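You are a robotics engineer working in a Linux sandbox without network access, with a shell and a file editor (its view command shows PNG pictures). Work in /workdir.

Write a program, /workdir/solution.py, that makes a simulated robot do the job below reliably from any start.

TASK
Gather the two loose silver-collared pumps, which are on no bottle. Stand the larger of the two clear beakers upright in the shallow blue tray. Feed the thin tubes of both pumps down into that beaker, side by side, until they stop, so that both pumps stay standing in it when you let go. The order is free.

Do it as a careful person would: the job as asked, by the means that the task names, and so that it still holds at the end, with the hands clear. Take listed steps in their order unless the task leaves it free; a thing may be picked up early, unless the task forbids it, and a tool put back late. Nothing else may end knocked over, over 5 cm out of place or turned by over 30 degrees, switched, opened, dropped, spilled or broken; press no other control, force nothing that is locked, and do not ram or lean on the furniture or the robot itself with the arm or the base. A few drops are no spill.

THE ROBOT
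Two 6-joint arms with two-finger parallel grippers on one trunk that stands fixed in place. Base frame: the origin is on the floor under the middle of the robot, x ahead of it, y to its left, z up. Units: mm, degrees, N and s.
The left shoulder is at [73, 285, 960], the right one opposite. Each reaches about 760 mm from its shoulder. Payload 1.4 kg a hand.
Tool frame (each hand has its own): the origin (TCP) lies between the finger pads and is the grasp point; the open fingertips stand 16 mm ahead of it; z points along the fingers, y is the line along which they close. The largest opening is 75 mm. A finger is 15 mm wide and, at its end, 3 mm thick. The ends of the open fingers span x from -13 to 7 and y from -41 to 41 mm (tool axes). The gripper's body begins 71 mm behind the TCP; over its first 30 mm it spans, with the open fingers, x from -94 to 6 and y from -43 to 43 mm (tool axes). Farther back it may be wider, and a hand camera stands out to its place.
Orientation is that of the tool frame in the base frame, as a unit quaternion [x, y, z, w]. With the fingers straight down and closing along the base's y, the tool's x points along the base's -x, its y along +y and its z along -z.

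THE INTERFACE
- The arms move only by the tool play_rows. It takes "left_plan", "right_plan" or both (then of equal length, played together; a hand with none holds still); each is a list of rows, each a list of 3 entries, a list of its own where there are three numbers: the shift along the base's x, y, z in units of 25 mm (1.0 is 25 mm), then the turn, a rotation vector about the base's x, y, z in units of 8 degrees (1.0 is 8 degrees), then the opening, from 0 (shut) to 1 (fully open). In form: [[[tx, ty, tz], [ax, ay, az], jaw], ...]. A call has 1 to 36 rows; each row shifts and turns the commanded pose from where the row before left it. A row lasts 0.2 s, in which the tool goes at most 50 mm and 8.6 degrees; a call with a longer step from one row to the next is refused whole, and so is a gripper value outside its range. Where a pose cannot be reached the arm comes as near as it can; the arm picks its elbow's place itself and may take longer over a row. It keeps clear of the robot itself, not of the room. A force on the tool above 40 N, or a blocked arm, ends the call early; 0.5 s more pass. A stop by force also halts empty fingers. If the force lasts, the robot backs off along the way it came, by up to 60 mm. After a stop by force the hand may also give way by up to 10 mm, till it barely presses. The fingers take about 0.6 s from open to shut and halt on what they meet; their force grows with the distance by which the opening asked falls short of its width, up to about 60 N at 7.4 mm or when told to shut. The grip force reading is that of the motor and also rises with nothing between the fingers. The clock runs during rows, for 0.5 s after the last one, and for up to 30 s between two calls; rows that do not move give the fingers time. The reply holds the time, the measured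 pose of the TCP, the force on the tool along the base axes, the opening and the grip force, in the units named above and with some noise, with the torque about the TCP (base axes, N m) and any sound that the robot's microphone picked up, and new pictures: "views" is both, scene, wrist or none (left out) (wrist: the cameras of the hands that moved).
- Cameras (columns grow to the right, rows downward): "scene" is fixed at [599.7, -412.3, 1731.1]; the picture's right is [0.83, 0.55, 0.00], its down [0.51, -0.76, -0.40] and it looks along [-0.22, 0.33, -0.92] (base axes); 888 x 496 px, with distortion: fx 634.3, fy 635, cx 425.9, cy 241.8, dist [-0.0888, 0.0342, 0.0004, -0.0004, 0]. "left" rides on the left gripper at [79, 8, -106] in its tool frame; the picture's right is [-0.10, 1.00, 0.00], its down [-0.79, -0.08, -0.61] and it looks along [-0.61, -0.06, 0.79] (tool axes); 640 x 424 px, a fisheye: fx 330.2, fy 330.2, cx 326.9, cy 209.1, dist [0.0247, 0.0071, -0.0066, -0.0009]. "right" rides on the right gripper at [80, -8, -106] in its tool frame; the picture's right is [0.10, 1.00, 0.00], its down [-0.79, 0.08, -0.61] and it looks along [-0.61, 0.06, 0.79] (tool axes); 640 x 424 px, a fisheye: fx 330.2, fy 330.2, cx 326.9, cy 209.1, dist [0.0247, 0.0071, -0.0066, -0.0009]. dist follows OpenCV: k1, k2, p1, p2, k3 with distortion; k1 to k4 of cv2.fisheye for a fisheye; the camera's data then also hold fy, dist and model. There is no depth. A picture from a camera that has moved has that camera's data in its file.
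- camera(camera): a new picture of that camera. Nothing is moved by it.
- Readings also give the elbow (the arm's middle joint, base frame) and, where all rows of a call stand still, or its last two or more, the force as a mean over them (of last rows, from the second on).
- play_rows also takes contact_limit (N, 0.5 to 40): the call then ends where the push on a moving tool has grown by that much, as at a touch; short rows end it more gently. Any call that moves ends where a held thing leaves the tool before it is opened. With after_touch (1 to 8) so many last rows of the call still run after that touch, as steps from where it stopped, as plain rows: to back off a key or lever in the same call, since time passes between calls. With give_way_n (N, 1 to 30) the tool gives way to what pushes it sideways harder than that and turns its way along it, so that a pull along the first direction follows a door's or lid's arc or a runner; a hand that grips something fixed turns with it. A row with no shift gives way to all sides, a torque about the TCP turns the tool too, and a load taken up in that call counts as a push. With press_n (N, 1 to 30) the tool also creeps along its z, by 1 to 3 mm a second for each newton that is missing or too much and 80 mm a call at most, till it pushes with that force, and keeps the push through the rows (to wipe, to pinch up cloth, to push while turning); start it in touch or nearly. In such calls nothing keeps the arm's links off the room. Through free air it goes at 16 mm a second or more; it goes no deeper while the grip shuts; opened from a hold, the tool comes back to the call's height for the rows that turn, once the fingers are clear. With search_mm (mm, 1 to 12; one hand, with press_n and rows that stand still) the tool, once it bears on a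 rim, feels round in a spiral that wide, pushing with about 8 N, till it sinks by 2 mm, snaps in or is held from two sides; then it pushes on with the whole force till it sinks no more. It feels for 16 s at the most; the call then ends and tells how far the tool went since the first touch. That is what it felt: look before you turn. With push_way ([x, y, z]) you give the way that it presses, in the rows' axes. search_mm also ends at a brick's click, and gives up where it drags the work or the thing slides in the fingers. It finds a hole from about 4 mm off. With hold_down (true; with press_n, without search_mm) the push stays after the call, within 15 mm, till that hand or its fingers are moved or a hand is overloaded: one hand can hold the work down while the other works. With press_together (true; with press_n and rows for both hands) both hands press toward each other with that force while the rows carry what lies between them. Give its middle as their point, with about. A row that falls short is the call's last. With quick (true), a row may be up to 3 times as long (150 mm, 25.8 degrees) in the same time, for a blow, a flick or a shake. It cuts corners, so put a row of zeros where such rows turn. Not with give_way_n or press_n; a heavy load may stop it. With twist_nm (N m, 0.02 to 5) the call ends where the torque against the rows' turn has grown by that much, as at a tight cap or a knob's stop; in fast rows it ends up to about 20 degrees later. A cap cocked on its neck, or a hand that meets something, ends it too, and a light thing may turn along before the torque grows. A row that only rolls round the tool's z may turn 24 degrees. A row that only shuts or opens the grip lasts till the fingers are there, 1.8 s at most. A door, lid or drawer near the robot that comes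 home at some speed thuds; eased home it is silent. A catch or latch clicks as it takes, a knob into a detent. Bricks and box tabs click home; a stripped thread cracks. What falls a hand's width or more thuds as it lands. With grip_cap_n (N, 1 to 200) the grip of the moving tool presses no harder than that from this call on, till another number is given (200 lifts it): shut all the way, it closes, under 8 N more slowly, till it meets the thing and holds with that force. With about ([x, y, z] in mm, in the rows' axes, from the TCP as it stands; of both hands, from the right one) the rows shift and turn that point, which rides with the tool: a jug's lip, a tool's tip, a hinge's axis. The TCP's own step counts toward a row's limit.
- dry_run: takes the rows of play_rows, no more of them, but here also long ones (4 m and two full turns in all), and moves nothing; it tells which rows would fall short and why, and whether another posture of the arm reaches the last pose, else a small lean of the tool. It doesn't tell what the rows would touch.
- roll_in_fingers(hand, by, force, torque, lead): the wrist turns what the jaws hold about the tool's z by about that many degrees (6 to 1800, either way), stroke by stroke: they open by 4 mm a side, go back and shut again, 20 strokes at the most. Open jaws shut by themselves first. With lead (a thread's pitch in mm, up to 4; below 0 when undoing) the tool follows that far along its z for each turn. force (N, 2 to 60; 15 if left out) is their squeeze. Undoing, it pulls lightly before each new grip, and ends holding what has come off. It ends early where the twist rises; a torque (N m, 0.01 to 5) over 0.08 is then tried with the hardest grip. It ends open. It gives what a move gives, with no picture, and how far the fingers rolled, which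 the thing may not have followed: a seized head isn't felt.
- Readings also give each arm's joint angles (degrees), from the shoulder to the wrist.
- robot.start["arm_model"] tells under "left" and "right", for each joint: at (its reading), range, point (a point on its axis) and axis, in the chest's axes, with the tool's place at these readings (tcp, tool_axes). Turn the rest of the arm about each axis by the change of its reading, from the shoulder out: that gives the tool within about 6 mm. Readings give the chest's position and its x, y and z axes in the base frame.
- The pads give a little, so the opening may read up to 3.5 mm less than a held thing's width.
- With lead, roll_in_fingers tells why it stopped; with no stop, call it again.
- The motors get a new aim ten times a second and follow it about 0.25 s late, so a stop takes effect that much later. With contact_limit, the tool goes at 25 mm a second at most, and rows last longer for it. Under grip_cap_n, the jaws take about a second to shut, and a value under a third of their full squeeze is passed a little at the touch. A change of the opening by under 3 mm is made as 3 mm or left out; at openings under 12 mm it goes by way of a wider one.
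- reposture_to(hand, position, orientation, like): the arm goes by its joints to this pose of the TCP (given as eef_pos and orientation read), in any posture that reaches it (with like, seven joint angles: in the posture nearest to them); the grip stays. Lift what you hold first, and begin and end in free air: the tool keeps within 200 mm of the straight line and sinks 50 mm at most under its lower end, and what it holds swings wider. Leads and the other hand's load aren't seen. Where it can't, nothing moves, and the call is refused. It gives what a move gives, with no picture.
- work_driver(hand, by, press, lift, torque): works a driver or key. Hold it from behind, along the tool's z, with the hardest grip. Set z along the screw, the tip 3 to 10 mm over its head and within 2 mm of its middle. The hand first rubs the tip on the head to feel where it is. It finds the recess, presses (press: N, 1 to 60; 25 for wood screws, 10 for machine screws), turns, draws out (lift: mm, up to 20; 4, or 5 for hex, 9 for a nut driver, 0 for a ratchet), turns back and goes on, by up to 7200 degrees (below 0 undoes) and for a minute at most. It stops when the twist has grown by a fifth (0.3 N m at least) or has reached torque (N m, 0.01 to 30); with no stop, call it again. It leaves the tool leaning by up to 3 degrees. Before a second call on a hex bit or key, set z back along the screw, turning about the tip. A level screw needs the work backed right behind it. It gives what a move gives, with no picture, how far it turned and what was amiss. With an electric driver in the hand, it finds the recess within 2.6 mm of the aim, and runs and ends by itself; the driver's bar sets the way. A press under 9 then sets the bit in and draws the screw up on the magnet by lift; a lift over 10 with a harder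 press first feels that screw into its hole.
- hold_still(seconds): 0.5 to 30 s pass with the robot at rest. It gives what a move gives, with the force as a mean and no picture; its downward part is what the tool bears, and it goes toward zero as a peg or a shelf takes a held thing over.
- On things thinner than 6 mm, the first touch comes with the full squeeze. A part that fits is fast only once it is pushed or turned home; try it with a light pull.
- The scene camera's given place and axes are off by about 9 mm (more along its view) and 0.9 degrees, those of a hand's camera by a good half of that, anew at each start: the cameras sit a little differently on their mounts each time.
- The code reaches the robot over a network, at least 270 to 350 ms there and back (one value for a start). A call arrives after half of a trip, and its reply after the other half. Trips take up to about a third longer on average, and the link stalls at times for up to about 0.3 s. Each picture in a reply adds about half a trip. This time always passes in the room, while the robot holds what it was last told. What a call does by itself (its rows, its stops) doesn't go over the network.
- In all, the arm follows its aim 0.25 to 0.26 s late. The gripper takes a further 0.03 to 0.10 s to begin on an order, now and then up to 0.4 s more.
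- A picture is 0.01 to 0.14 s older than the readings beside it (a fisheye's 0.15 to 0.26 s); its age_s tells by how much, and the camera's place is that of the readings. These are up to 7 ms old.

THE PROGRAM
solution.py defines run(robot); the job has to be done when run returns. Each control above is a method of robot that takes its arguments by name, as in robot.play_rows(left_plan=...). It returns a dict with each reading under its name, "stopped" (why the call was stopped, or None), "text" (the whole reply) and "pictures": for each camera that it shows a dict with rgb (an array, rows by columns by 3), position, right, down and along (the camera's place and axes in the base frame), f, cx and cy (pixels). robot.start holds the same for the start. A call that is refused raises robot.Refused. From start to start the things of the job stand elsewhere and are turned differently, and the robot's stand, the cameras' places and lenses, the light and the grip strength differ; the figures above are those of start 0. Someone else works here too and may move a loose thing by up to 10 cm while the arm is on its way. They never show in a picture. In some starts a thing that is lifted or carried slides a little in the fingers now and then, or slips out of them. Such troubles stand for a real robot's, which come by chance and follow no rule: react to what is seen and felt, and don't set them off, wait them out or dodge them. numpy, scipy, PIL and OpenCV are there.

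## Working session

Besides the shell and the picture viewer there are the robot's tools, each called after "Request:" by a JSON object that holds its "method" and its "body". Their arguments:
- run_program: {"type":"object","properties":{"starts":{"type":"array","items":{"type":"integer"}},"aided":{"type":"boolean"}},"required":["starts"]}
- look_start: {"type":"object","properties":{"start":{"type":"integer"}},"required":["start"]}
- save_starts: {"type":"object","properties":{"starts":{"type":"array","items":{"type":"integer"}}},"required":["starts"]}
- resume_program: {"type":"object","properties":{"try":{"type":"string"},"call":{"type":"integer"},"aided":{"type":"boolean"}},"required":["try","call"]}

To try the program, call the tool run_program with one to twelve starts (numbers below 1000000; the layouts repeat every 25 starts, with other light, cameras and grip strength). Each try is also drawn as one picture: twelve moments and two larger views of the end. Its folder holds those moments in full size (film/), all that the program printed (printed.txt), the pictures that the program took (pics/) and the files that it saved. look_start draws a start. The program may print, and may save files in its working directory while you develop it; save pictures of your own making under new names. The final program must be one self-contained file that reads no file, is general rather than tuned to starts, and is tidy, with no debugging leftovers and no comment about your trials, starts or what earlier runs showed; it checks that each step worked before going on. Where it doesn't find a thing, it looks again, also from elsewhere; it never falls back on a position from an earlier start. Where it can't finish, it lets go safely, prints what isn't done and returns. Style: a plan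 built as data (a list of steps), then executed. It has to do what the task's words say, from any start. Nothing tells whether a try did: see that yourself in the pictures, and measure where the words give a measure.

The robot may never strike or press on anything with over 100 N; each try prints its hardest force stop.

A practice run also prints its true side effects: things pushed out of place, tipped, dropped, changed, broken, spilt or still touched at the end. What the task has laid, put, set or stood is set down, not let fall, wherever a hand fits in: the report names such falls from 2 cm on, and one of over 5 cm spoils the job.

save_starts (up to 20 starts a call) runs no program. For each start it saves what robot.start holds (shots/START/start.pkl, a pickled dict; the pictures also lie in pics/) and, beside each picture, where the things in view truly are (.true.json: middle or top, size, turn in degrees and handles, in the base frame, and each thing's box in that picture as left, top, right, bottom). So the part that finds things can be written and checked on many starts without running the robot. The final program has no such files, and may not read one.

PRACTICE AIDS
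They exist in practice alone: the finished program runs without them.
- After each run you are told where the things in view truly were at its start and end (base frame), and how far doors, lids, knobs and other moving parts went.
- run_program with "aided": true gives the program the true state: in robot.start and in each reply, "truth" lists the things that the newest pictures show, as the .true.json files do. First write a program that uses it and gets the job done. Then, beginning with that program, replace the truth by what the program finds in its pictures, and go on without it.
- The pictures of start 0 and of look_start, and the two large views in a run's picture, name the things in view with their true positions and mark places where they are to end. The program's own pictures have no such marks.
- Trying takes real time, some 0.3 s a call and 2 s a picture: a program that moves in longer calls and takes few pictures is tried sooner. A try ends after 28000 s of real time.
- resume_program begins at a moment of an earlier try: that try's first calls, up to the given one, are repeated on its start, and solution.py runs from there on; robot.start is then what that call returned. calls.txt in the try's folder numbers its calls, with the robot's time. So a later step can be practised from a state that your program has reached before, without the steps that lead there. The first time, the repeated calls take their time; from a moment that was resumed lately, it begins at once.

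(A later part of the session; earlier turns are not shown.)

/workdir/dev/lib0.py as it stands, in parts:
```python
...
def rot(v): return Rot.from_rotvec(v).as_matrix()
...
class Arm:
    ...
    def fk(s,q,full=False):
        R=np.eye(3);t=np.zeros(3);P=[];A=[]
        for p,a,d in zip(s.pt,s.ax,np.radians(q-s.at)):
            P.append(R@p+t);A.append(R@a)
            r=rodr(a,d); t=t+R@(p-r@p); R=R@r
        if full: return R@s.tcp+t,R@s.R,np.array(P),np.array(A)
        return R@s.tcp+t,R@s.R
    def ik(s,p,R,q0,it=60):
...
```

```bash
cd /workdir; cat dev/p2_things.py; cat dev/lib0.py; cat dev/e3.py
```

```text
def ground(tray, points):
    """Height of what things stand on at these places."""
    return np.where(tray_gap(tray, points) < -8, TRAY_FLOOR_Z, TABLE_Z)


# ---------------------------------------------------------------- the beaker

def beaker_score(view, beaker):
    """How well each of many beakers' rim, foot and sides show in the view (1: everywhere)."""
    foot, axis = beaker.foot[:, None], beaker.axis[:, None]
    side = unit(np.cross(axis, view.origin - foot))
    front = np.cross(side, axis)
    a = np.linspace(0, 2 * np.pi, 28, endpoint=False)[:, None]
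    out, round_ = np.cos(a) * side + np.sin(a) * front, np.cos(a) * front - np.sin(a) * side
    away = np.sum((view.origin - foot) * front, axis=-1, keepdims=True)
    graze = np.clip(BEAKER_R / away, 0, 1)
    heights = np.linspace(10, BEAKER_H - 10, 6)[:, None]
    points = [foot + BEAKER_H * axis + (BEAKER_R - 0.5) * out, foot + axis + (BEAKER_R - 0.5) * out]
    points += [foot + heights * axis + BEAKER_R * (graze * front + hand * np.sqrt(1 - graze ** 2) * side)
               for hand in (1, -1)]
    along = [round_, round_, axis + 0 * heights, -axis + 0 * heights]
    pixels, step = view.across(np.concatenate(points, 1), np.concatenate(along, 1))
    inner, outer = pixels - 2 * step, pixels + 2 * step
    light_in, light_out = sample(view.light, inner), sample(view.light, outer)
    edge = light_in - light_out + np.abs(sample(view.tint, outer)) - np.abs(sample(view.tint, inner))
    ridge = sample(view.light, pixels) - np.maximum(light_in, light_out)
    seen = np.tanh(np.maximum(edge / 0.15, ridge / 0.04)) * (np.abs(sample(view.tint, inner)) < 0.25)
    return np.mean(seen * view.shows(pixels), axis=1)


def standing_beakers(tray, near, v):
    foot = near + np.c_[v[:, :2], np.zeros(len(v))]
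    foot[:, 2] = ground(tray, foot)
    return Beaker(foot, np.tile(UP, (len(v), 1)))


def first(things):
    return type(things)(*(part[0] for part in things))


def find_beaker(view, tray, near, spread):
    """The best fitting upright beaker within `spread` of `near`, and its score."""
    best, score = search(lambda v: beaker_score(view, standing_beakers(tray, near, v)),
                         spread, first=int(2000 + np.prod(spread) / 3))
    return first(standing_beakers(tray, near, best[None])), score


# ---------------------------------------------------------------- the pumps

def tube_points(pump, lengths):
    lengths = np.asarray(lengths, float)[:, None]
    bent = (np.maximum(lengths - 20, 0) / (TUBE_END - 20)) ** 2
    return pump.collar[..., None, :] + lengths * pump.way[..., None, :] + bent * pump.bow[..., None, :]


def tube_tip(pump):
    return pump.collar + TUBE_END * pump.way + pump.bow


def contrast(view, bright, *dark, full=0.5):
    """Whether the bright pixels stand out from the dark ones, from -1 to 1; 0 where hidden."""
    step = sample(view.light, bright) - np.max([sample(view.light, d) for d in dark], axis=0)
    return np.tanh(step / full) * view.shows(bright)


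def tube_score(view, pump, full=0.5):
    """How well each of many pumps' thin white tube and its end show in the view."""
    points = tube_points(pump, np.r_[np.linspace(26, TUBE_END - 2, 16), TUBE_END + 3])
    pixels, step = view.across(points, pump.way[:, None])
    step *= 1 + 3 * view.focal[0] / np.linalg.norm(points - view.origin, axis=-1, keepdims=True)
    ridge = contrast(view, pixels, pixels + step, pixels - step, full=full)
    return ridge[:, :-2].mean(axis=1), ridge[:, -2] - np.maximum(ridge[:, -1], 0)


def head_score(view, pump):
    """How well each of many pumps' white head shows in the view, at its sides and at its end."""
    collar, way = pump.collar[:, None], pump.way[:, None]
    side = unit(np.cross(way, view.origin - collar))
    lengths, radii = np.array([[-30, -25, -21, -16]]).T, np.array([[8, 8, 8, 10]]).T
    middles = np.tile(collar + lengths * way, (1, 2, 1))
    outs = np.concatenate([side * np.ones((4, 1)), -side * np.ones((4, 1))], 1)
    radii = np.tile(radii, (2, 1))
    sides = contrast(view, view.project(middles + (radii - 2) * outs),
                     view.project(middles + (radii + 3) * outs), full=0.8)
    facing = np.sign(np.sum((view.origin - collar) * way, axis=-1, keepdims=True))
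    a = np.radians([[-35], [0], [35]])
    end = collar + HEAD_END * way + 7.5 * (np.sin(a) * side + np.cos(a) * facing * np.cross(side, way))
    ends = contrast(view, view.project(end + 2 * way), view.project(end - 2.5 * way), full=0.8)
    return sides.mean(axis=1), ends.mean(axis=1)


def pump_score(view, pump):
    tube, tip = tube_score(view, pump)
    sides, end = head_score(view, pump)
    return 0.45 * tube + 0.05 * tip + 0.3 * sides + 0.2 * end


def lying_pumps(tray, head, yaw, v):
    """Pumps lying flat, by their head's shift, their turn and their tube's bow."""
    way = heading(yaw + v[:, 2])
    collar = head + np.c_[v[:, :2], np.zeros(len(v))] + 22 * way
    collar[:, 2] = ground(tray, collar) + COLLAR_R
    return Pump(collar, way, np.cross(UP, way) * np.clip(v[:, 3:], -8, 8))


def fit_lying_pump(view, tray, head, yaw, spread_mm, spread_deg):
    best, score = search(lambda v: pump_score(view, lying_pumps(tray, head, yaw, v)),
                         [spread_mm, spread_mm, spread_deg, 7], first=6000, rounds=9)
    return first(lying_pumps(tray, head, yaw, best[None])), score


def is_loose(view, pump):
    """A pump on no bottle has a metal collar and the table or the tray close beside its tube."""
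    side = np.cross(UP, pump.way)
    beside = tube_points(pump, np.linspace(-30, 70, 11))[:, None] + np.array([[-16], [16]]) * side
    bare = np.mean(np.abs(sample(view.tint, view.project(beside))) > 0.08)
    collar = sample(view.light, view.project(pump.collar + np.linspace(-8, 8, 9)[:, None] * side))
    head = sample(view.light, view.project(tube_points(pump, [-26, -18])))
    return bare, head.min() - collar.min()


def find_pumps(view, tray):
    """The loose pumps that lie in view, within the work area."""
    cell = 2.0
    x, y = np.meshgrid(*(np.arange(low, high, cell) for low, high in WORK_AREA), indexing="ij")
    points = np.stack([x, y, np.full_like(x, TABLE_Z + COLLAR_R)], -1)
    pixels = view.project(points)
    light = sample(view.light, pixels)
    light = light - cv2.morphologyEx(light, cv2.MORPH_OPEN, np.ones((15, 15)))
    white = cv2.morphologyEx(((light > 0.7) & view.shows(pixels)).astype(np.uint8), cv2.MORPH_OPEN, np.ones((5, 5)))
    blur = cv2.GaussianBlur(light * white, (0, 0), 3)
    peaks = (blur == cv2.dilate(blur, np.ones((11, 11)))) & (blur > 0.35)
    found = []
    for head in points[peaks]:
        pump, score = fit_lying_pump(view, tray, head, 0, 6, 180)
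        if score > 0.45:
            pump, score = fit_lying_pump(view, tray, pump.collar - 22 * pump.way, bearing(pump.way), 6, 6)
        found.append((pump, score, is_loose(view, pump)))
    return found


import numpy as np,pickle,time
from scipy.spatial.transform import Rotation as Rot
np.set_printoptions(precision=1,suppress=True,linewidth=200)
def rot(v): return Rot.from_rotvec(v).as_matrix()
def rodr(a,t):
    K=np.array([[0,-a[2],a[1]],[a[2],0,-a[0]],[-a[1],a[0],0]])
    return np.eye(3)+np.sin(t)*K+(1-np.cos(t))*K@K
class Arm:
    def __init__(s,start,hand):
        m=start['arm_model'][hand]
        s.idx=[i for i in range(7) if np.linalg.norm(m['axis'][i])>.5]
        C=np.array(start['chest axes']).T; c=np.array(start['chest position'])
        s.at=np.array(m['at'])[s.idx]; s.rng=np.array(m['range'])[s.idx]
        s.pt=np.array(m['point'])[s.idx]@C.T+c; s.ax=np.array(m['axis'])[s.idx]@C.T
        s.ax/=np.linalg.norm(s.ax,axis=1)[:,None]
        s.tcp=C@np.array(m['tcp'])+c; s.R=C@np.array(m['tool_axes']).T
    def fk(s,q,full=False):
        R=np.eye(3);t=np.zeros(3);P=[];A=[]
        for p,a,d in zip(s.pt,s.ax,np.radians(q-s.at)):
            P.append(R@p+t);A.append(R@a)
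            r=rodr(a,d); t=t+R@(p-r@p); R=R@r
        if full: return R@s.tcp+t,R@s.R,np.array(P),np.array(A)
        return R@s.tcp+t,R@s.R
    def ik(s,p,R,q0,it=60):
        q=np.array(q0,float)
        for k in range(it):
            pp,RR,P,A=s.fk(q,True)
            e=np.r_[p-pp,200*Rot.from_matrix(R@RR.T).as_rotvec()]
            if np.linalg.norm(e)<.1: break
            J=np.vstack([np.cross(A,pp-P).T,200*A.T])
            dq=np.degrees(np.linalg.solve(J.T@J+100*np.eye(6),J.T@e))
            dq*=min(1,20/np.abs(dq).max())
            q=np.clip(q+dq,s.rng[:,0],s.rng[:,1])
        return q,np.linalg.norm(e)
    def margin(s,q): return np.minimum(q-s.rng[:,0],s.rng[:,1]-q).min()
R0=np.array([[-1,0,0],[0,1,0],[0,0,-1.]])
def ori(yaw,pitch,roll=0):
    # pitch>0: fingers point forward (camera under); yaw about vertical
    return rot([0,0,np.radians(yaw)])@rot([0,-np.radians(pitch),0])@rot([np.radians(roll),0,0])@R0
class Bot:
    def __init__(s,robot):
        s.r=robot; s.last=robot.start; s.log=[]
        s.arm={h:Arm(robot.start,h) for h in ('left','right')} if 'arm_model' in robot.start else None
        s.cmd={h:s.pose(h) for h in ('left','right')}
        s.jaw={h:robot.start[h+'_grip_width']/75 if robot.start[h+'_grip_force']<3 else 0 for h in ('left','right')}
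    def pose(s,h): return np.array(s.last[h+'_eef_pos'],float),Rot.from_quat(s.last[h+'_orientation']).as_matrix()
    def q(s,h): return np.array(s.last[h+'_joint angles'])[[0,1,3,4,5,6]]
    def rows(s,h,path,jaw):
        p,R=s.cmd[h]; out=[]
        for p1,R1 in path:
            out.append([((p1-p)/25).tolist(),(np.degrees(Rot.from_matrix(R1@R.T).as_rotvec())/8).tolist(),float(min(1,jaw))]); p,R=p1,R1
        return out
    def line(s,h,p1,R1,step=30,turn=7):
        p,R=s.cmd[h]; p1=np.array(p1,float); v=Rot.from_matrix(R1@R.T).as_rotvec()
        n=int(max(1,np.ceil(np.linalg.norm(p1-p)/step),np.ceil(np.degrees(np.linalg.norm(v))/turn)))
        return [(p+(p1-p)*k/n,rot(v*k/n)@R) for k in range(1,n+1)]
    def go(s,h,p1=None,R1=None,jaw=None,step=30,turn=7,rest=1,tag='',**kw):
        if p1 is None: p1=s.cmd[h][0]
        if R1 is None: R1=s.cmd[h][1]
        if jaw is not None: s.jaw[h]=jaw
        path=s.line(h,p1,R1,step,turn); path+=[path[-1]]*rest
        for k in range(0,len(path),36):
            part=path[k:k+36]
            r=s.r.play_rows(**{h+'_plan':s.rows(h,part,s.jaw[h])},**kw); s.last=r
            s.cmd[h]=part[-1]
            if r['stopped']: break
        p,R=s.pose(h)
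        print('%s %s t=%.1f cmd'%(tag,h,r['clock']),s.cmd[h][0],'dp',p-s.cmd[h][0],'dR',np.degrees(Rot.from_matrix(R@s.cmd[h][1].T).as_rotvec()),'F',r[h+'_ft_force'],'w',r[h+'_grip_width'],r[h+'_grip_force'],'q',s.q(h),r['stopped'])
        if r['stopped']: s.cmd[h]=(p,R); print(r['text'][:600])
        s.keep(r,tag)
        return r
    def keep(s,r,tag=''):
        s.log.append((tag,dict(r))); pickle.dump(s.log,open('log.pkl','wb'))
    def cam(s,c,tag=''):
        r=s.r.camera(camera=c); s.keep(r,tag); return r
def truth(r,name): return [t for t in r.get('truth',[]) if t['name']==name and 'centre' in t]
def show(r):
    for t in r.get('truth',[]):
        if 'centre' in t and (t['name'] in('large beaker','spare treatment pump') or 'spare pump head' in t['name']): print('    T',t['name'],t['centre'],t.get('yaw'),t.get('tilt'),t.get('foot_top_z'),t.get('axis'),t.get('now'))
def goto(b,h,p,R,n=2,**kw):
    p=np.array(p,float); views=kw.pop('views',None)
    r=b.go(h,p,R,**kw)
    for k in range(n):
        e=p-b.pose(h)[0]
        if np.linalg.norm(e)<1.5 or r['stopped']: break
        r=b.go(h,b.cmd[h][0]+e,R,tag='  fix')
    if views: r=b.go(h,views=views,rest=0,tag='  look'); show(r)
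    return r
def run(robot):
    b=Bot(robot)
    r=b.go('left',jaw=.6,rest=5,views='both',tag='open'); show(r)
    r=b.go('left',rest=10,views='scene',tag='wait'); show(r)
    r=b.go('left',b.cmd['left'][0]+b.cmd['left'][1]@[0,0,-60],step=10,views='both',tag='back'); show(r)
    r=b.go('left',rest=20,views='scene',tag='wait'); show(r)
```

View /workdir/start0/pics/000_scene.png

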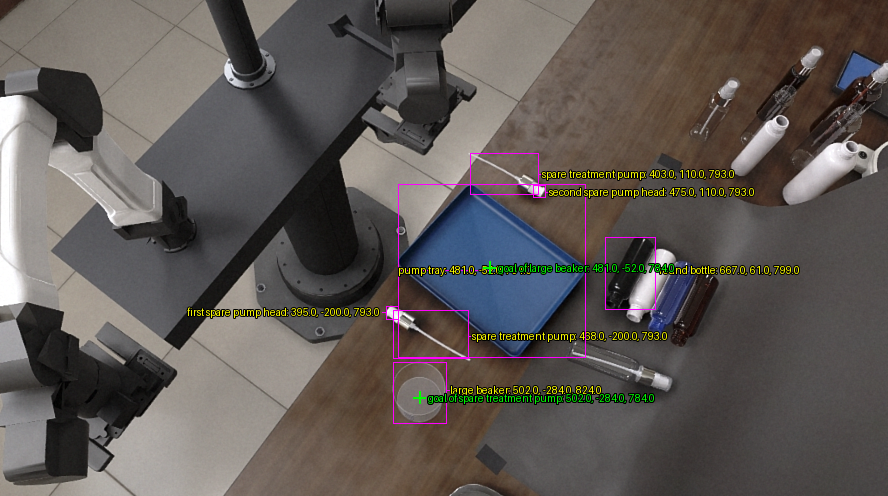

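```bash
cd /workdir; cat dev/e2.py; cat tmp/t8.py; cat tmp/t9.py; cat tmp/mg.py; ls runs runs/005_start0 runs/004_start0/pics; python3 -c "
import pickle
s=pickle.load(open('shots/0/start.pkl','rb'))
print(s.keys())
import numpy as np
np.set_printoptions(precision=2,suppress=True)
for h in ('left','right'):
  m=s['arm_model'][h]
  for k in m: print(h,k,np.array(m[k]).tolist() if not isinstance(m[k],str) else m[k])
print({k:(v if k!='rgb' else v.shape) for k,v in s['pictures']['left'].items()})
"; cat shots/0/pics/000_scene.true.json | head -c 5000
```

```text
def run(robot):
    b=Bot(robot); b.keep(robot.start,'start')
    P=sorted([np.array(t['centre']) for t in truth(robot.start,'spare treatment pump')],key=lambda p:p[1])
    B=np.array(truth(robot.start,'large beaker')[0]['centre']); T=np.array(truth(robot.start,'pump tray')[0]['centre'])
    b.go('left',[280,300,1000],ori(0,10))
    g=B+[0,-34,40]; R=ori(0,10)
    b.go('right',g+[0,0,60],R,jaw=.5)
    goto(b,'right',g,R,step=10,views='wrist')
    r=b.go('right',jaw=0,rest=6,grip_cap_n=15,views='both',tag='shut'); show(r)
    r=b.go('right',b.cmd['right'][0]+[0,0,50],step=10,views='both',tag='lift'); show(r)
    d=T-B; d[2]=0
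    r=b.go('right',b.cmd['right'][0]+d,step=20,views='both',tag='carry'); show(r)
    goto(b,'right',g+d+[0,0,15],R,step=10)
    r=b.go('right',b.cmd['right'][0]+[0,0,-25],step=3,contact_limit=3,views='both',tag='down'); show(r)
    r=b.go('right',jaw=.4,rest=3,views='both',tag='open'); show(r)
    r=b.go('right',b.cmd['right'][0]+[0,0,80],step=10,tag='up')
    r=b.go('right',[300,-300,980],views='scene'); show(r)
    B=np.array(truth(r,'large beaker')[0]['centre'])
    g=P[1]+[48,0,4]; R=ori(0,0)
    b.go('left',g+[0,0,80],R,jaw=.65)
    goto(b,'left',g+[0,0,20],R,step=15)
    goto(b,'left',g,R,step=5,views='wrist')
    r=b.go('left',jaw=0,rest=6,grip_cap_n=20,views='both',tag='shut'); show(r)
    r=b.go('left',g+[0,0,120],step=15,views='both',tag='lift'); show(r)
    R=ori(-10,80)
    r=b.go('left',[B[0]+15,B[1]+100,1020],R,views='both',tag='turn'); show(r)
    r=goto(b,'left',[B[0]+15,B[1],1000],R,views='both')
    r=goto(b,'left',[B[0]+15,B[1],930],R,step=10,views='both')
    for k in range(6):
        r=b.go('left',b.cmd['left'][0]+[0,0,-6],step=3,views='wrist',tag='dn'); show(r)
import pickle,json,sys,time
DBG=[]
exec(open('dev/p0_head.py').read()+open('dev/p1_view.py').read())
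np.set_printoptions(precision=2,suppress=True,linewidth=200)
def model(k,w=75):
    OUT=np.array([[6.5,k[0],k[1]],[6.5,k[2],k[3]],[6.5,k[4],-44]],float)
    INN=np.array([[6.5,k[7],k[1]],[k[5],k[7],k[1]],[k[6],k[7],-20]],float)
    P=[];A=[]
    for sg in (-1,1):
        for line,o,ns in ((OUT,1,(10,6)),(INN,-1,(4,10))):
            for a,b,n in zip(line,line[1:],ns):
                for t in np.linspace(.15,.85,n):
                    P.append((a+t*(b-a)+[0,w/2,0])*[1,sg,1]);A.append(unit(b-a)*[1,sg,1]*o*sg)
        for _ in range(3): P.append(np.array([6.5,sg*(w/2+1.5),k[1]]));A.append(np.array([0,1.,0]))
    return np.array(P),np.array(A)
def toolview(s,h):
    v=View(s['pictures'][h]); R=Rotation.from_quat(s[h+'_orientation']).as_matrix(); p=np.array(s[h+'_eef_pos'])
    return v.posed((v.origin-p)@R,R.T@v.axes)
def resp(v,px,n):
    a,b=px+1.5*n,px-1.5*n
    return np.hypot(sample(v.light,a)-sample(v.light,b),2*(sample(v.tint,a)-sample(v.tint,b)))
V=[toolview(pickle.load(open(f'shots/{i}/start.pkl','rb')),h) for i in range(40) for h in ('left','right')]
k=np.array([3,16,8,-12,20,-4,-30,0.])
for it in range(3):
    P,A=model(k); E=[];X=[]
    for v in V:
        def score(x):
            px,n=v.across(P-(x@v.axes.T)[:,None],A)
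            return np.sqrt(np.minimum(resp(v,px,n),.5)).mean(1)
        x,sc=search(score,[11,11,20],20000); x=v.axes@x; X.append(np.r_[x,sc])
        px,n=v.across(P-x,A); st=np.arange(-3,3.1,.1); r=resp(v,px[:,None]+n[:,None]*st[:,None],n[:,None])
        E.append((px+n*st[r.argmax(1)][:,None],n))
    X=np.array(X); print(X.mean(0),X.std(0),X[:,3].min(),np.array([x[:3]@v.axes for x,v in zip(X,V)]).std(0))
    def f(z):
        P,A=model(z[:8]); x=z[8:].reshape(-1,3)
        return np.r_[np.concatenate([((v.project(P-xx)-e)*n).sum(1) for v,xx,(e,n) in zip(V,x,E)]),x.mean(0)*3,(z[:8]-k)*.1]
    r=least_squares(f,np.r_[k,X[:,:3].ravel()],loss='cauchy',f_scale=.5,max_nfev=8); k=r.x[:8]; print(k,np.median(np.abs(r.fun)),np.abs(r.x[8:].reshape(-1,3)-X[:,:3]).max(0))
import pickle,json,sys,time
DBG=[];WORK_AREA=((250,760),(-520,450))
exec(open('dev/p0_head.py').read()+open('dev/p1_view.py').read()+open('dev/p2_things.py').read())
np.set_printoptions(precision=1,suppress=True,linewidth=200)
for i in range(0,40):
    s=pickle.load(open(f'shots/{i}/start.pkl','rb')); th=json.load(open(f'shots/{i}/pics/000_scene.true.json'))['things']
    g=lambda n:[t for t in th if t['name']==n and 'centre' in t]
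    v=View(s['pictures']['scene']); T=find_tray(v); t0=time.time()
    if T is None: print(i,'no tray'); continue
    tt=g('pump tray')[0]; Rz=turn(UP*((tt['yaw']-T.yaw+90)%180-90))
    w=lambda p:(Rz@(p-T.centre)+tt['centre'])[:2]
    b,sc=find_beaker(v,T,np.array([505,-35,0.]),[255,485])
    B=np.array(g('large beaker')[0]['centre'])
    b2,sc2=find_beaker(v,T,np.array([505,150,0.]),[255,250])
    t1=time.time()
    P=[np.array(t['centre'])+[-47*np.sign(-t['yaw']),0,0] for t in g('spare treatment pump')]
    f=sorted(find_pumps(v,T),key=lambda a:-a[1]); o=''
    for p,c,l in f[:4]:
        e=min([w(p.collar)-q[:2] for q in P],key=np.linalg.norm)
        o+=' | %.2f %s %.0f %.2f %.1f'%(c,e if np.linalg.norm(e)<20 else 'X',(bearing(Rz@p.way)+90)%180-90,*l)
    print(i,w(b.foot)-B[:2],'%.2f %.2f'%(sc,sc2),o,len(f),'%.1f %.1f'%(t1-t0,time.time()-t1))
import sys,cv2,numpy as np,os
# mg.py out cols scale files...
out,cols,sc=sys.argv[1],int(sys.argv[2]),float(sys.argv[3])
ims=[]
for f in sys.argv[4:]:
    im=cv2.imread(f); im=cv2.resize(im,None,fx=sc,fy=sc,interpolation=cv2.INTER_CUBIC if sc>1 else cv2.INTER_AREA)
    cv2.putText(im,os.path.basename(f)[:-4],(5,18),0,.6,(0,255,255),1); ims.append(im)
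H=max(i.shape[0] for i in ims);W=max(i.shape[1] for i in ims)
ims=[cv2.copyMakeBorder(i,0,H-i.shape[0],0,W-i.shape[1],0) for i in ims]
while len(ims)%cols: ims.append(ims[0]*0)
cv2.imwrite(out,np.vstack([np.hstack(ims[k:k+cols]) for k in range(0,len(ims),cols)]))
runs:
003_start0
004_start0
005_start0

runs/004_start0/pics:
000_left.json
000_left.png
000_right.json
000_right.png
000_scene.json
000_scene.png
006_right.json
006_right.png
007_right.json
007_right.png
007_scene.json
007_scene.png
008_right.json
008_right.png
008_scene.json
008_scene.png
009_right.json
009_right.png
009_scene.json
009_scene.png
013_right.json
013_right.png
013_scene.json
013_scene.png
014_right.json
014_right.png
014_scene.json
014_scene.png
016_scene.json
016_scene.png
025_left.json
025_left.png
026_left.json
026_left.png
026_scene.json
026_scene.png
027_left.json
027_left.png
027_scene.json
027_scene.png
028_left.json
028_left.png
028_scene.json
028_scene.png
031_left.json
031_left.png
031_scene.json
031_scene.png
036_left.json
036_left.png
036_scene.json
036_scene.png
037_left.json
037_left.png
038_left.json
038_left.png
039_left.json
039_left.png
041_left.json
041_left.png
042_left.json
042_left.png
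043_left.json
043_left.png

runs/005_start0:
calls.txt
film
film.png
log.pkl
pics
printed.txt
solution.py
dict_keys(['stopped', 'text', 'clock', 'left_eef_pos', 'left_orientation', 'left_ft_force', 'left_wrist_torque', 'left_grip_width', 'left_grip_force', 'left_joint angles', 'left_elbow', 'right_eef_pos', 'right_orientation', 'right_ft_force', 'right_wrist_torque', 'right_grip_width', 'right_grip_force', 'right_joint angles', 'right_elbow', 'chest position', 'chest axes', 'pictures', 'arm_model'])
left at [48.87, 26.44, 0.0, 72.59, 80.71, 90.12, 48.63]
left range [[-148.0, 173.0], [-88.0, 118.0], [0.0, 0.0], [2.0, 175.0], [-88.0, 88.0], [2.0, 178.0], [-118.0, 118.0]]
left point [[60.0, 300.0, -40.9], [73.1, 284.9, 0.0], [73.1, 284.9, 0.0], [150.4, 196.4, 236.4], [315.8, 7.0, 257.2], [342.0, -22.9, 183.4], [316.2, 6.7, 147.9]]
left axis [[0.0, 0.0, -1.0], [0.7532, 0.6578, 0.0], [0.0, 0.0, 0.0], [0.7532, 0.6578, 0.0], [0.7532, 0.6578, 0.0], [0.6578, -0.7532, 0.0045], [-0.0045, 0.0021, 1.0]]
left slides [False, False, False, False, False, False, False]
left tcp [272.8, 6.6, 16.7]
left tool_axes [[-1.0, 0.0042, -0.0045], [0.0042, 1.0, -0.0021], [0.0045, -0.0021, -1.0]]
right at [-48.01, 3.44, 0.0, 95.75, 80.39, 90.72, -47.88]
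right range [[-148.0, 173.0], [-88.0, 118.0], [0.0, 0.0], [2.0, 175.0], [-88.0, 88.0], [2.0, 178.0], [-118.0, 118.0]]
right point [[60.0, -300.0, -40.9], [73.4, -314.8, 0.0], [73.4, -314.8, 0.0], [84.0, -326.6, 263.5], [252.2, -513.5, 283.6], [279.0, -543.3, 209.9], [252.4, -514.4, 174.3]]
right axis [[0.0, 0.0, 1.0], [0.7433, 0.669, 0.0], [0.0, 0.0, 0.0], [0.7433, 0.669, 0.0], [0.7433, 0.669, 0.0], [-0.6689, 0.7433, -0.0073], [-0.0044, -0.0138, -0.9999]]
right slides [False, False, False, False, False, False, False]
right tcp [207.8, -516.1, 43.5]
right tool_axes [[-1.0, 0.0025, 0.0044], [0.0024, 0.9999, -0.0138], [-0.0044, -0.0138, -0.9999]]
{'position': array([ 193.6,   15.6, 1082.1]), 'right': array([ 0.1 ,  0.99, -0.  ]), 'down': array([ 0.78, -0.08,  0.62]), 'along': array([ 0.61, -0.07, -0.79]), 'f': 330.2, 'cx': 326.9, 'cy': 209.1, 'fy': 330.2, 'dist': array([ 0.02,  0.01, -0.01, -0.  ]), 'model': 'fisheye', 'age_s': 0.185, 'rgb': (424, 640, 3)}
{"time_s": 0.0, "things": [{"name": "large beaker", "centre": [502.0, -284.0, 824.0], "size": [72.0, 70.0, 88.0], "yaw": 2.0, "tilt": 0, "foot_top_z": [780.0, 868.0], "box": [393, 362, 446, 423]}, {"name": "pump tray", "top": [481.0, -52.0, 784.0], "size": [226.0, 176.0], "yaw": 174.0}, {"name": "spare treatment pump", "centre": [468.0, -200.0, 793.0], "size": [27.0, 27.0, 132.0], "yaw": -90.0, "tilt": 90, "foot_top_z": [776.0, 810.0], "box": [393, 310, 468, 358]}, {"name": "beaker", "top": [502.0, -284.0, 784.0], "size": [47.0, 47.0], "yaw": 2.0}, {"name": "spare treatment pump", "centre": [403.0, 110.0, 793.0], "size": [27.0, 27.0, 132.0], "yaw": 90.0, "tilt": 90, "foot_top_z": [776.0, 810.0], "box": [470, 153, 538, 194]}, {"name": "pump tray", "centre": [481.0, -52.0, 791.0], "size": [240.0, 190.0, 22.0], "yaw": 174.0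, "tilt": 0, "foot_top_z": [780.0, 802.0], "box": [398, 184, 585, 357]}, {"name": "second spare pump head", "centre": [475.0, 110.0, 793.0], "handles": [[483.0, 110.0, 793.0]], "moves": "slides", "axis": [-1.0, 0.0, 0.0], "now": -0.0, "shut_open": [0.0, 5.0], "box": [533, 185, 545, 197]}, {"name": "first spare pump head", "centre": [395.0, -200.0, 793.0], "handles": [[387.0, -200.0, 793.0]], "moves": "slides", "axis": [1.0, 0.0, 0.0], "now": -0.0, "shut_open": [0.0, 5.0], "box": [386, 306, 398, 319]}, {"name": "round bottle", "centre": [667.0, 61.0, 799.0], "size": [38.0, 38.0, 125.0], "yaw": 2.0, "tilt": 90, "foot_top_z": [777.0, 821.0], "box": [605, 237, 655, 309]}]}
```

```bash
cd /workdir; cut -c1-210 runs/004_start0/printed.txt | grep -v '^    T' | head -70; python3 tmp/mg.py tmp/m.png 3 0.6 runs/004_start0/pics/{006_right,009_right,013_right,025_left,027_left,043_left}.png
```

```text
 left t=2.9 cmd [ 280.  300. 1000.] dp [2.8 1.8 1.8] dR [0.4 0.1 0.5] F [0.9, -1.0, 0.7] w 74.9 0.1 q [ -0.1  -9.9 107.8  72.4  90.5   0.3] None
 right t=6.5 cmd [ 502. -318.  924.] dp [ 0.6 -2.6  2.4] dR [ 0.2 -0.6  0.5] F [-4.2, -0.7, -0.6] w 38.2 0.0 q [-2.7 40.1 61.7 67.6 89.2 -3. ] None
 right t=8.8 cmd [ 502. -318.  864.] dp [ 1.  -2.3  6.4] dR [ 0.3 -0.7  0.4] F [0.2, 0.1, 1.3] w 38.2 0.2 q [-2.6 41.1 72.7 55.6 89.2 -2.9] None
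  fix right t=10.0 cmd [ 501.  -315.7  857.6] dp [ 2.  -2.2  6.8] dR [ 0.3 -0.7  0.4] F [-0.5, -0.3, 1.7] w 38.2 0.0 q [-2.4 41.4 73.6 54.4 89.2 -2.6] None
  look right t=11.1 cmd [ 501.  -315.7  857.6] dp [ 1.9 -2.2  6.7] dR [ 0.3 -0.6  0.4] F [-0.7, -0.9, 1.3] w 38.2 0.1 q [-2.4 41.4 73.6 54.4 89.2 -2.6] None
shut right t=15.7 cmd [ 501.  -315.7  857.6] dp [ 1.2 -1.4  4.1] dR [ 0.2 -0.6  0.1] F [0.7, 0.6, 0.5] w 5.0 18.3 q [-2.2 41.4 74.2 53.7 89.3 -2.3] None
lift right t=18.1 cmd [ 501.  -315.7  907.6] dp [-2.5 -1.  -8. ] dR [0.3 0.9 0.3] F [-0.3, -0.7, -1.0] w 5.0 18.5 q [-2.2 40.9 66.4 63.6 89.4 -2.3] None
carry right t=21.8 cmd [480.  -83.7 907.6] dp [-0.9 -0.7  3.6] dR [ 0.4 -0.3  0.5] F [-6.8, -4.4, -1.8] w 5.0 17.6 q [26.4 49.  49.7 71.8 94.2 25.6] None
 right t=23.8 cmd [481. -86. 879.] dp [-1.8 -0.1  0.9] dR [0.2 0.1 0.2] F [1.4, 0.7, -0.9] w 5.0 17.8 q [26.2 49.2 56.4 65.4 94.2 25.6] None
  fix right t=25.1 cmd [482.8 -85.9 878.1] dp [-3.6 -0.2  1.7] dR [0.2 0.1 0.2] F [-5.7, -1.9, -1.3] w 5.0 16.8 q [26.2 49.2 56.4 65.4 94.2 25.6] None
  fix right t=26.3 cmd [484.6 -85.8 877.3] dp [-2.6  0.8  3.7] dR [ 0.4 -0.3  0.3] F [-7.2, -3.4, -1.6] w 5.0 17.1 q [26.2 49.5 55.6 65.5 94.2 25.6] None
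down right t=27.6 cmd [484.6 -85.8 852.3] dp [-3.2  0.5 30.4] dR [ 0.4 -0.2  0.3] F [-5.8, -1.5, -2.1] w 5.0 17.3 q [26.2 49.5 55.2 65.9 94.1 25.6] stopped in row 2 (right hand): the force on the tool changed b
clock: 27.6
left_eef_pos: [282.4, 301.9, 1001.6]
left_orientation: [-0.004, 0.996, 0.005, 0.085]
left_ft_force: [-0.1, 0.0, -0.3]
left_wrist_torque: [-0.02, 0.0, -0.02]
left_grip_width: 74.9
left_grip_force: 0.0
left_joint angles: [-0.1, -10.0, 0.0, 107.8, 72.4, 90.5, 0.3]
left_elbow: [34.0, 299.9, 1220.0]
right_eef_pos: [481.4, -85.3, 882.7]
right_orientation: [-0.002, 0.996, 0.004, 0.089]
right_ft_force: [-5.8, -1.5, -2.1]
right_wrist_torque: [0.0, -0.02, 0.0]
right_grip_width: 5.0
right_grip_force: 17.3
right_joint angles: [26.2, 49.5, 0.0, 55.2, 65.9, 94.1, 25.6]
right_elbow: [258.0, -203.
open right t=29.8 cmd [481.4 -85.3 882.7] dp [ 0.3 -0.4  0.1] dR [ 0.   0.  -0.1] F [-5.1, -2.5, -0.4] w 29.9 0.1 q [26.1 49.5 55.2 65.9 94.1 25.6] None
up right t=32.6 cmd [481.4 -85.3 962.7] dp [10.4  3.9 -5.8] dR [ 0.9 -2.3 -0. ] F [5.2, 2.2, 1.0] w 29.9 0.0 q [26.1 55.8 26.3 85.9 94.2 25.5] None
 right t=35.6 cmd [ 300. -300.  980.] dp [ 5.  -3.4 -8. ] dR [-0.9 -0.2 -0.3] F [4.1, 0.8, 1.5] w 29.9 0.0 q [ -0.6  -5.9 111.   64.5  90.2  -0.6] None
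 left t=38.9 cmd [451. 110. 877.] dp [4.8 5.7 4. ] dR [0.7 0.  0.3] F [-6.4, 3.2, -1.2] w 49.0 0.1 q [22.9 51.2 53.5 75.6 90.7 23.3] None
 left t=40.7 cmd [451. 110. 817.] dp [5.  3.4 8. ] dR [ 0.5 -0.5  0.3] F [3.2, -1.1, 1.3] w 49.0 0.0 q [23.2 52.8 63.3 63.6 90.7 23.5] None
  fix left t=41.9 cmd [446.  106.6 809. ] dp [3.2 3.8 5.4] dR [ 0.7 -0.1  0.3] F [-0.3, -0.4, 0.7] w 49.0 0.1 q [23.8 52.7 66.1 61.4 90.7 24.2] None
  fix left t=43.2 cmd [447.8 106.2 811.6] dp [2.1 3.3 4.7] dR [0.7 0.  0.3] F [-4.4, 2.6, 0.3] w 49.0 0.1 q [23.9 52.9 65.3 62.1 90.7 24.2] None
 left t=45.0 cmd [451. 110. 797.] dp [3.3 0.  7.5] dR [ 0.6 -0.3  0.5] F [-1.7, 0.6, 1.2] w 49.0 0.0 q [23.6 54.4 65.1 60.4 90.7 24.1] None
  fix left t=46.3 cmd [447.7 110.  789.5] dp [4.6 0.5 7.7] dR [ 0.6 -0.3  0.3] F [1.7, -0.3, 1.9] w 49.0 0.1 q [23.7 54.4 67.  58.6 90.7 24.1] None
  look left t=47.3 cmd [447.7 110.  789.5] dp [4.6 0.5 7.7] dR [ 0.5 -0.3  0.3] F [1.7, -1.6, 2.6] w 49.0 0.0 q [23.7 54.4 67.  58.6 90.6 24.1] None
shut left t=51.5 cmd [447.7 110.  789.5] dp [4.5 0.1 7.5] dR [ 0.3 -0.3  0.5] F [3.2, -2.1, 2.1] w 25.9 17.9 q [23.7 54.4 67.  58.4 90.5 24.1] None
lift left t=54.7 cmd [451. 110. 917.] dp [ 1.2  1.9 -4.9] dR [1.  1.  0.5] F [-0.5, -0.6, -0.4] w 25.9 18.4 q [23.5 52.9 43.6 84.9 90.5 24. ] None
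turn left t=58.5 cmd [ 490.   49. 1020.] dp [3.7 0.4 1. ] dR [-0.5  0.9  0.7] F [2.3, -1.4, -0.1] w 25.9 18.4 q [ 38.7   8.8 120.8 -27.2 118.6   6.7] None
 left t=60.7 cmd [ 490.  -51. 1000.] dp [0.4 3.1 3.8] dR [-0.3  0.1  0.4] F [-2.4, 3.9, -0.1] w 25.9 17.8 q [ 49.3  23.4 106.1 -26.5 129.    8.6] None
  fix left t=62.0 cmd [489.6 -54.1 996.2] dp [0.  3.5 3.2] dR [0.  0.4 0.4] F [-0.4, 0.4, 0.8] w 25.9 18.0 q [ 49.6  24.1 105.8 -26.5 129.3   8.7] None
  look left t=63.0 cmd [489.6 -54.1 996.2] dp [0.  3.5 3.2] dR [0.  0.4 0.6] F [-2.1, 3.2, -0.5] w 25.9 18.2 q [ 49.6  24.1 105.8 -26.5 129.3   8.7] None
 left t=65.8 cmd [490. -51. 930.] dp [1.4 1.2 8.2] dR [-0.4  0.1  0.7] F [-0.1, -0.2, 1.9] w 25.9 18.2 q [ 49.4  31.5 111.1 -39.8 129.3   8.7] None
  fix left t=67.1 cmd [488.6 -52.2 921.8] dp [2.7 0.5 6.8] dR [-0.3  0.1  0.5] F [0.4, 0.0, 2.4] w 25.9 18.3 q [ 49.6  33.  111.2 -41.1 129.4   8.7] None
  fix left t=68.3 cmd [487.3 -51.5 923.2] dp [3.1 0.9 3.4] dR [-0.1  0.3  0.6] F [0.7, -1.9, 0.7] w 25.9 18.3 q [ 49.6  33.  111.5 -41.1 129.4   8.7] None
  look left t=69.3 cmd [487.3 -51.5 923.2] dp [3.1 1.  3.3] dR [-0.1  0.3  0.6] F [0.2, -1.8, 0.8] w 25.9 18.3 q [ 49.6  33.  111.5 -41.1 129.4   8.7] None
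dn left t=71.1 cmd [487.3 -51.5 917.2] dp [3.4 0.8 8.2] dR [-0.5 -0.   0.6] F [0.0, -0.2, 1.6] w 25.9 18.4 q [ 49.6  33.3 111.9 -42.4 129.4   8.7] None
dn left t=72.8 cmd [487.3 -51.5 911.2] dp [3.5 1.2 7.2] dR [-0.3  0.   0.6] F [0.1, -0.8, 1.6] w 25.9 17.9 q [ 49.5  34.2 112.1 -43.3 129.4   8.7] None
dn left t=74.4 cmd [487.3 -51.5 905.2] dp [3.6 0.6 5.6] dR [-0.2  0.1  0.7] F [0.0, -0.5, 1.9] w 25.9 17.8 q [ 49.6  35.5 112.1 -44.5 129.4   8.7] None
dn left t=76.0 cmd [487.3 -51.5 899.2] dp [3.  0.6 7.6] dR [-0.4 -0.   0.7] F [0.6, -0.4, 1.8] w 25.9 18.4 q [ 49.6  36.1 112.5 -45.8 129.4   8.7] None
dn left t=77.6 cmd [487.3 -51.5 893.2] dp [3.4 0.3 7.1] dR [-0.4  0.1  0.5] F [-0.3, 0.3, 2.5] w 25.9 17.5 q [ 49.6  37.1 112.5 -46.7 129.4   8.7] None
dn left t=79.3 cmd [487.3 -51.5 887.2] dp [3.2 1.  7.9] dR [-0.4 -0.   0.7] F [0.6, -0.8, 2.1] w 25.9 18.1 q [ 49.6  37.9 112.9 -47.9 129.4   8.7] None
```

View /workdir/tmp/m.png

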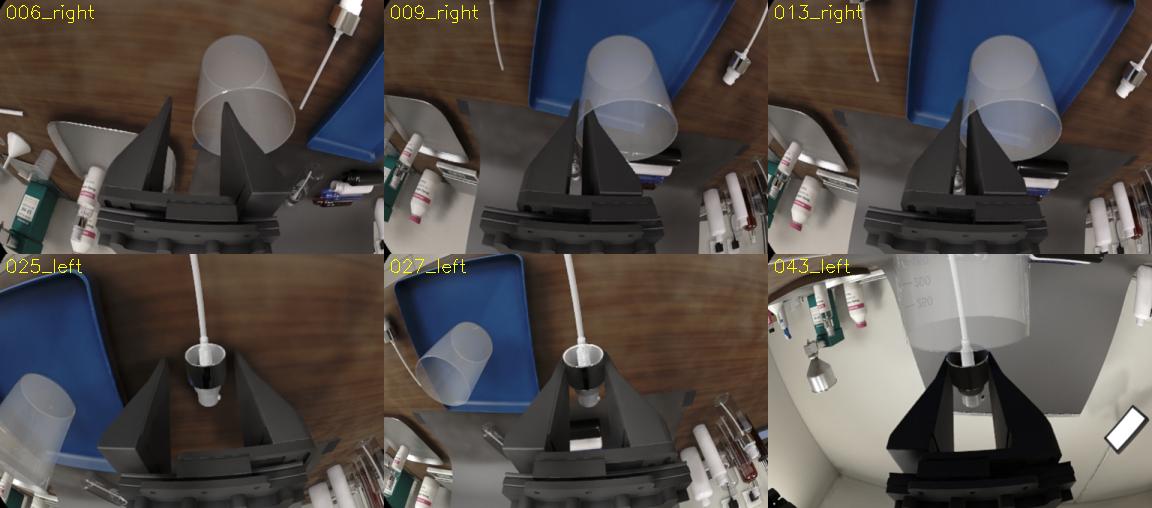

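```bash
cd /workdir; cat > tmp/t10.py <<'E'
import pickle,re
exec(open('dev/lib0.py').read())
np.set_printoptions(precision=2)
L=pickle.load(open('runs/004_start0/log.pkl','rb')); s=L[0][1]
A={h:Arm(s,h) for h in('left','right')}
lines=[l for l in open('runs/004_start0/printed.txt') if ' cmd [' in l]
prev={h:np.array(s[h+'_joint angles'])[[0,1,3,4,5,6]] for h in A}
for l,(tag,r) in zip(lines,L[1:]):
    h='left' if ' left t=' in l else 'right'
    v=[np.array(x.split(),float) for x in re.findall(r'\[([^\],]*)\]',l)[:3]]
    q=np.array(r[h+'_joint angles'])[[0,1,3,4,5,6]]
    p,R=A[h].fk(q); pr=np.array(r[h+'_eef_pos']); Rr=Rot.from_quat(r[h+'_orientation']).as_matrix()
    qr,_=A[h].ik(pr,Rr,q); qc,_=A[h].ik(v[0],rot(-np.radians(v[2]))@Rr,q)
    if tag.strip() not in('look',): print('%-6s'%tag.strip(),h[0],'moved',np.round(q-prev[h],1),'lag',qc-qr,'fk err %.1f'%np.linalg.norm(p-pr))
    prev[h]=q
print(L[3][1]['text']); print(L[3][1].keys())
E
python3 tmp/t10.py | tr -s ' '
```

```text
 l moved [-49. -36.3 35.2 -8.3 0.4 -48.3] lag [ 0.18 -0.73 1.01 -0.37 -0.45 -0.25] fk err 0.3
 r moved [ 45.3 36.7 -34.1 -12.8 -1.5 44.9] lag [ 0.39 0.49 -0.27 0.36 0.39 0.83] fk err 0.2
 r moved [ 0.1 1. 11. -12. 0. 0.1] lag [ 0.4 0.73 0.23 -0.29 0.47 0.72] fk err 0.9
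fix r moved [ 0.2 0.3 0.9 -1.2 0. 0.3] lag [ 0.38 0.54 0.65 -0.51 0.46 0.7 ] fk err 0.7
shut r moved [ 0.2 0. 0.6 -0.7 0.1 0.3] lag [0.25 0.52 0.07 0. 0.28 0.3 ] fk err 0.6
lift r moved [ 0. -0.5 -7.8 9.9 0.1 0. ] lag [ 0.23 -0.5 -0.99 0.58 0.35 0.48] fk err 0.3
carry r moved [ 28.6 8.1 -16.7 8.2 4.8 27.9] lag [ 0.09 0.96 -0.91 0.42 0.32 0.55] fk err 0.3
 r moved [-0.2 0.2 6.7 -6.4 0. 0. ] lag [-0.01 0.52 -0.73 0.21 0.25 0.15] fk err 0.2
fix r moved [0. 0. 0. 0. 0. 0.] lag [-0.09 1.09 -1.58 0.49 0.24 0.07] fk err 0.3
fix r moved [ 0. 0.3 -0.8 0.1 0. 0. ] lag [-0.15 1.3 -1.51 0.66 0.25 0.12] fk err 0.6
down r moved [ 0. 0. -0.4 0.4 -0.1 0. ] lag [-0.13 1.92 3.45 -5.01 0.29 0.12] fk err 0.7
open r moved [-0.1 0. 0. 0. 0. 0. ] lag [ 0.06 -0.03 0.07 -0.04 -0.01 -0.04] fk err 0.4
up r moved [ 0. 6.3 -28.9 20. 0.1 -0.1] lag [ 0.05 2.16 -5.85 1.88 -0.19 0.09] fk err 0.7
 r moved [-26.7 -61.7 84.7 -21.4 -4. -26.1] lag [ 0.17 -0.92 -1. 2.13 -0.91 0.03] fk err 0.5
 l moved [ 23. 61.1 -54.3 3.2 0.2 23. ] lag [ 0.66 -1.02 2.76 -2.01 -0.64 0.36] fk err 0.5
 l moved [ 0.3 1.6 9.8 -12. 0. 0.2] lag [ 0.41 -0.02 1.99 -1.71 -0.66 0.11] fk err 0.1
fix l moved [ 0.6 -0.1 2.8 -2.2 0. 0.7] lag [ 0.37 -0.15 1.56 -1.61 -0.68 0.06] fk err 0.5
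fix l moved [ 0.1 0.2 -0.8 0.7 0. 0. ] lag [ 0.27 -0.11 1.29 -1.46 -0.64 -0.03] fk err 0.4
 l moved [-0.3 1.5 -0.2 -1.7 0. -0.1] lag [-0.03 -0.11 2.04 -1.9 -0.67 -0.53] fk err 0.5
fix l moved [ 0.1 0. 1.9 -1.8 0. 0. ] lag [ 0.07 -0.28 2.43 -2.12 -0.67 -0.23] fk err 0.7
shut l moved [ 0. 0. 0. -0.2 -0.1 0. ] lag [ 0.13 -0.17 2.18 -1.85 -0.4 -0.37] fk err 0.4
lift l moved [ -0.2 -1.5 -23.4 26.5 0. -0.1] lag [ 0.13 -2.08 2.49 -1.73 -0.51 -0.38] fk err 0.4
turn l moved [ 15.2 -44.1 77.2 -112.1 28.1 -17.3] lag [ 0.35 -0.43 1.62 -2.12 -0.15 -1.15] fk err 0.7
 l moved [ 10.6 14.6 -14.7 0.7 10.4 1.9] lag [ 0.25 0.69 0. -0.76 -0.09 -0.38] fk err 0.2
fix l moved [ 0.3 0.7 -0.3 0. 0.3 0.1] lag [ 0.24 0.76 0.12 -1.39 -0.08 -0.42] fk err 0.4
 l moved [ -0.2 7.4 5.3 -13.3 0. 0. ] lag [ 0.11 1.02 0.74 -1.89 -0.5 -0.59] fk err 0.6
fix l moved [ 0.2 1.5 0.1 -1.3 0.1 0. ] lag [ 0.23 0.68 0.93 -1.71 -0.21 -0.42] fk err 0.3
fix l moved [0. 0. 0.3 0. 0. 0. ] lag [ 0.28 0.23 0.99 -1.61 -0.24 -0.45] fk err 0.2
dn l moved [ 0. 0.3 0.4 -1.3 0. 0. ] lag [ 0.3 0.82 0.96 -1.7 -0.22 -0.49] fk err 0.5
dn l moved [-0.1 0.9 0.2 -0.9 0. 0. ] lag [ 0.33 0.73 0.88 -1.58 -0.22 -0.32] fk err 0.8
dn l moved [ 0.1 1.3 0. -1.2 0. 0. ] lag [ 0.26 0.45 1.07 -1.68 -0.38 -0.39] fk err 0.4
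dn l moved [ 0. 0.6 0.4 -1.3 0. 0. ] lag [ 0.21 0.81 0.88 -1.68 -0.42 -0.47] fk err 0.5
dn l moved [ 0. 1. 0. -0.9 0. 0. ] lag [ 0.29 0.78 0.91 -1.75 -0.13 -0.48] fk err 0.8
dn l moved [ 0. 0.8 0.4 -1.2 0. 0. ] lag [ 0.26 0.94 0.75 -1.67 -0.37 -0.45] fk err 0.4
clock: 8.8
left_eef_pos: [282.7, 301.9, 1001.8]
left_orientation: [-0.004, 0.996, 0.004, 0.086]
left_ft_force: [2.9, -0.9, 0.3]
left_wrist_torque: [0.06, -0.04, 0.07]
left_grip_width: 74.9
left_grip_force: 0.0
left_joint angles: [-0.1, -9.9, 0.0, 107.8, 72.4, 90.5, 0.3]
left_elbow: [35.1, 300.0, 1220.1]
right_eef_pos: [503.0, -320.3, 870.4]
right_orientation: [-0.003, 0.996, 0.003, 0.093]
right_ft_force: [0.2, 0.1, 1.3]
right_wrist_torque: [0.04, 0.03, 0.06]
right_grip_width: 38.2
right_grip_force: 0.2
right_joint angles: [-2.6, 41.1, 0.0, 72.7, 55.6, 89.2, -2.9]
right_elbow: [253.0, -309.2, 1159.0]
right joints allow a turn about the tool's z of: [120.0, -120.0]
chest position: [-0.1, 0.2, 960.1]
chest axes: [[1.0, 0.0, 0.0], [0.0, 1.0, 0.0], [0.0, 0.0, 1.0]]
dict_keys(['stopped', 'text', 'clock', 'left_eef_pos', 'left_orientation', 'left_ft_force', 'left_wrist_torque', 'left_grip_width', 'left_grip_force', 'left_joint angles', 'left_elbow', 'right_eef_pos', 'right_orientation', 'right_ft_force', 'right_wrist_torque', 'right_grip_width', 'right_grip_force', 'right_joint angles', 'right_elbow', "right joints allow a turn about the tool's z of", 'chest position', 'chest axes', 'truth', 'pictures'])
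```

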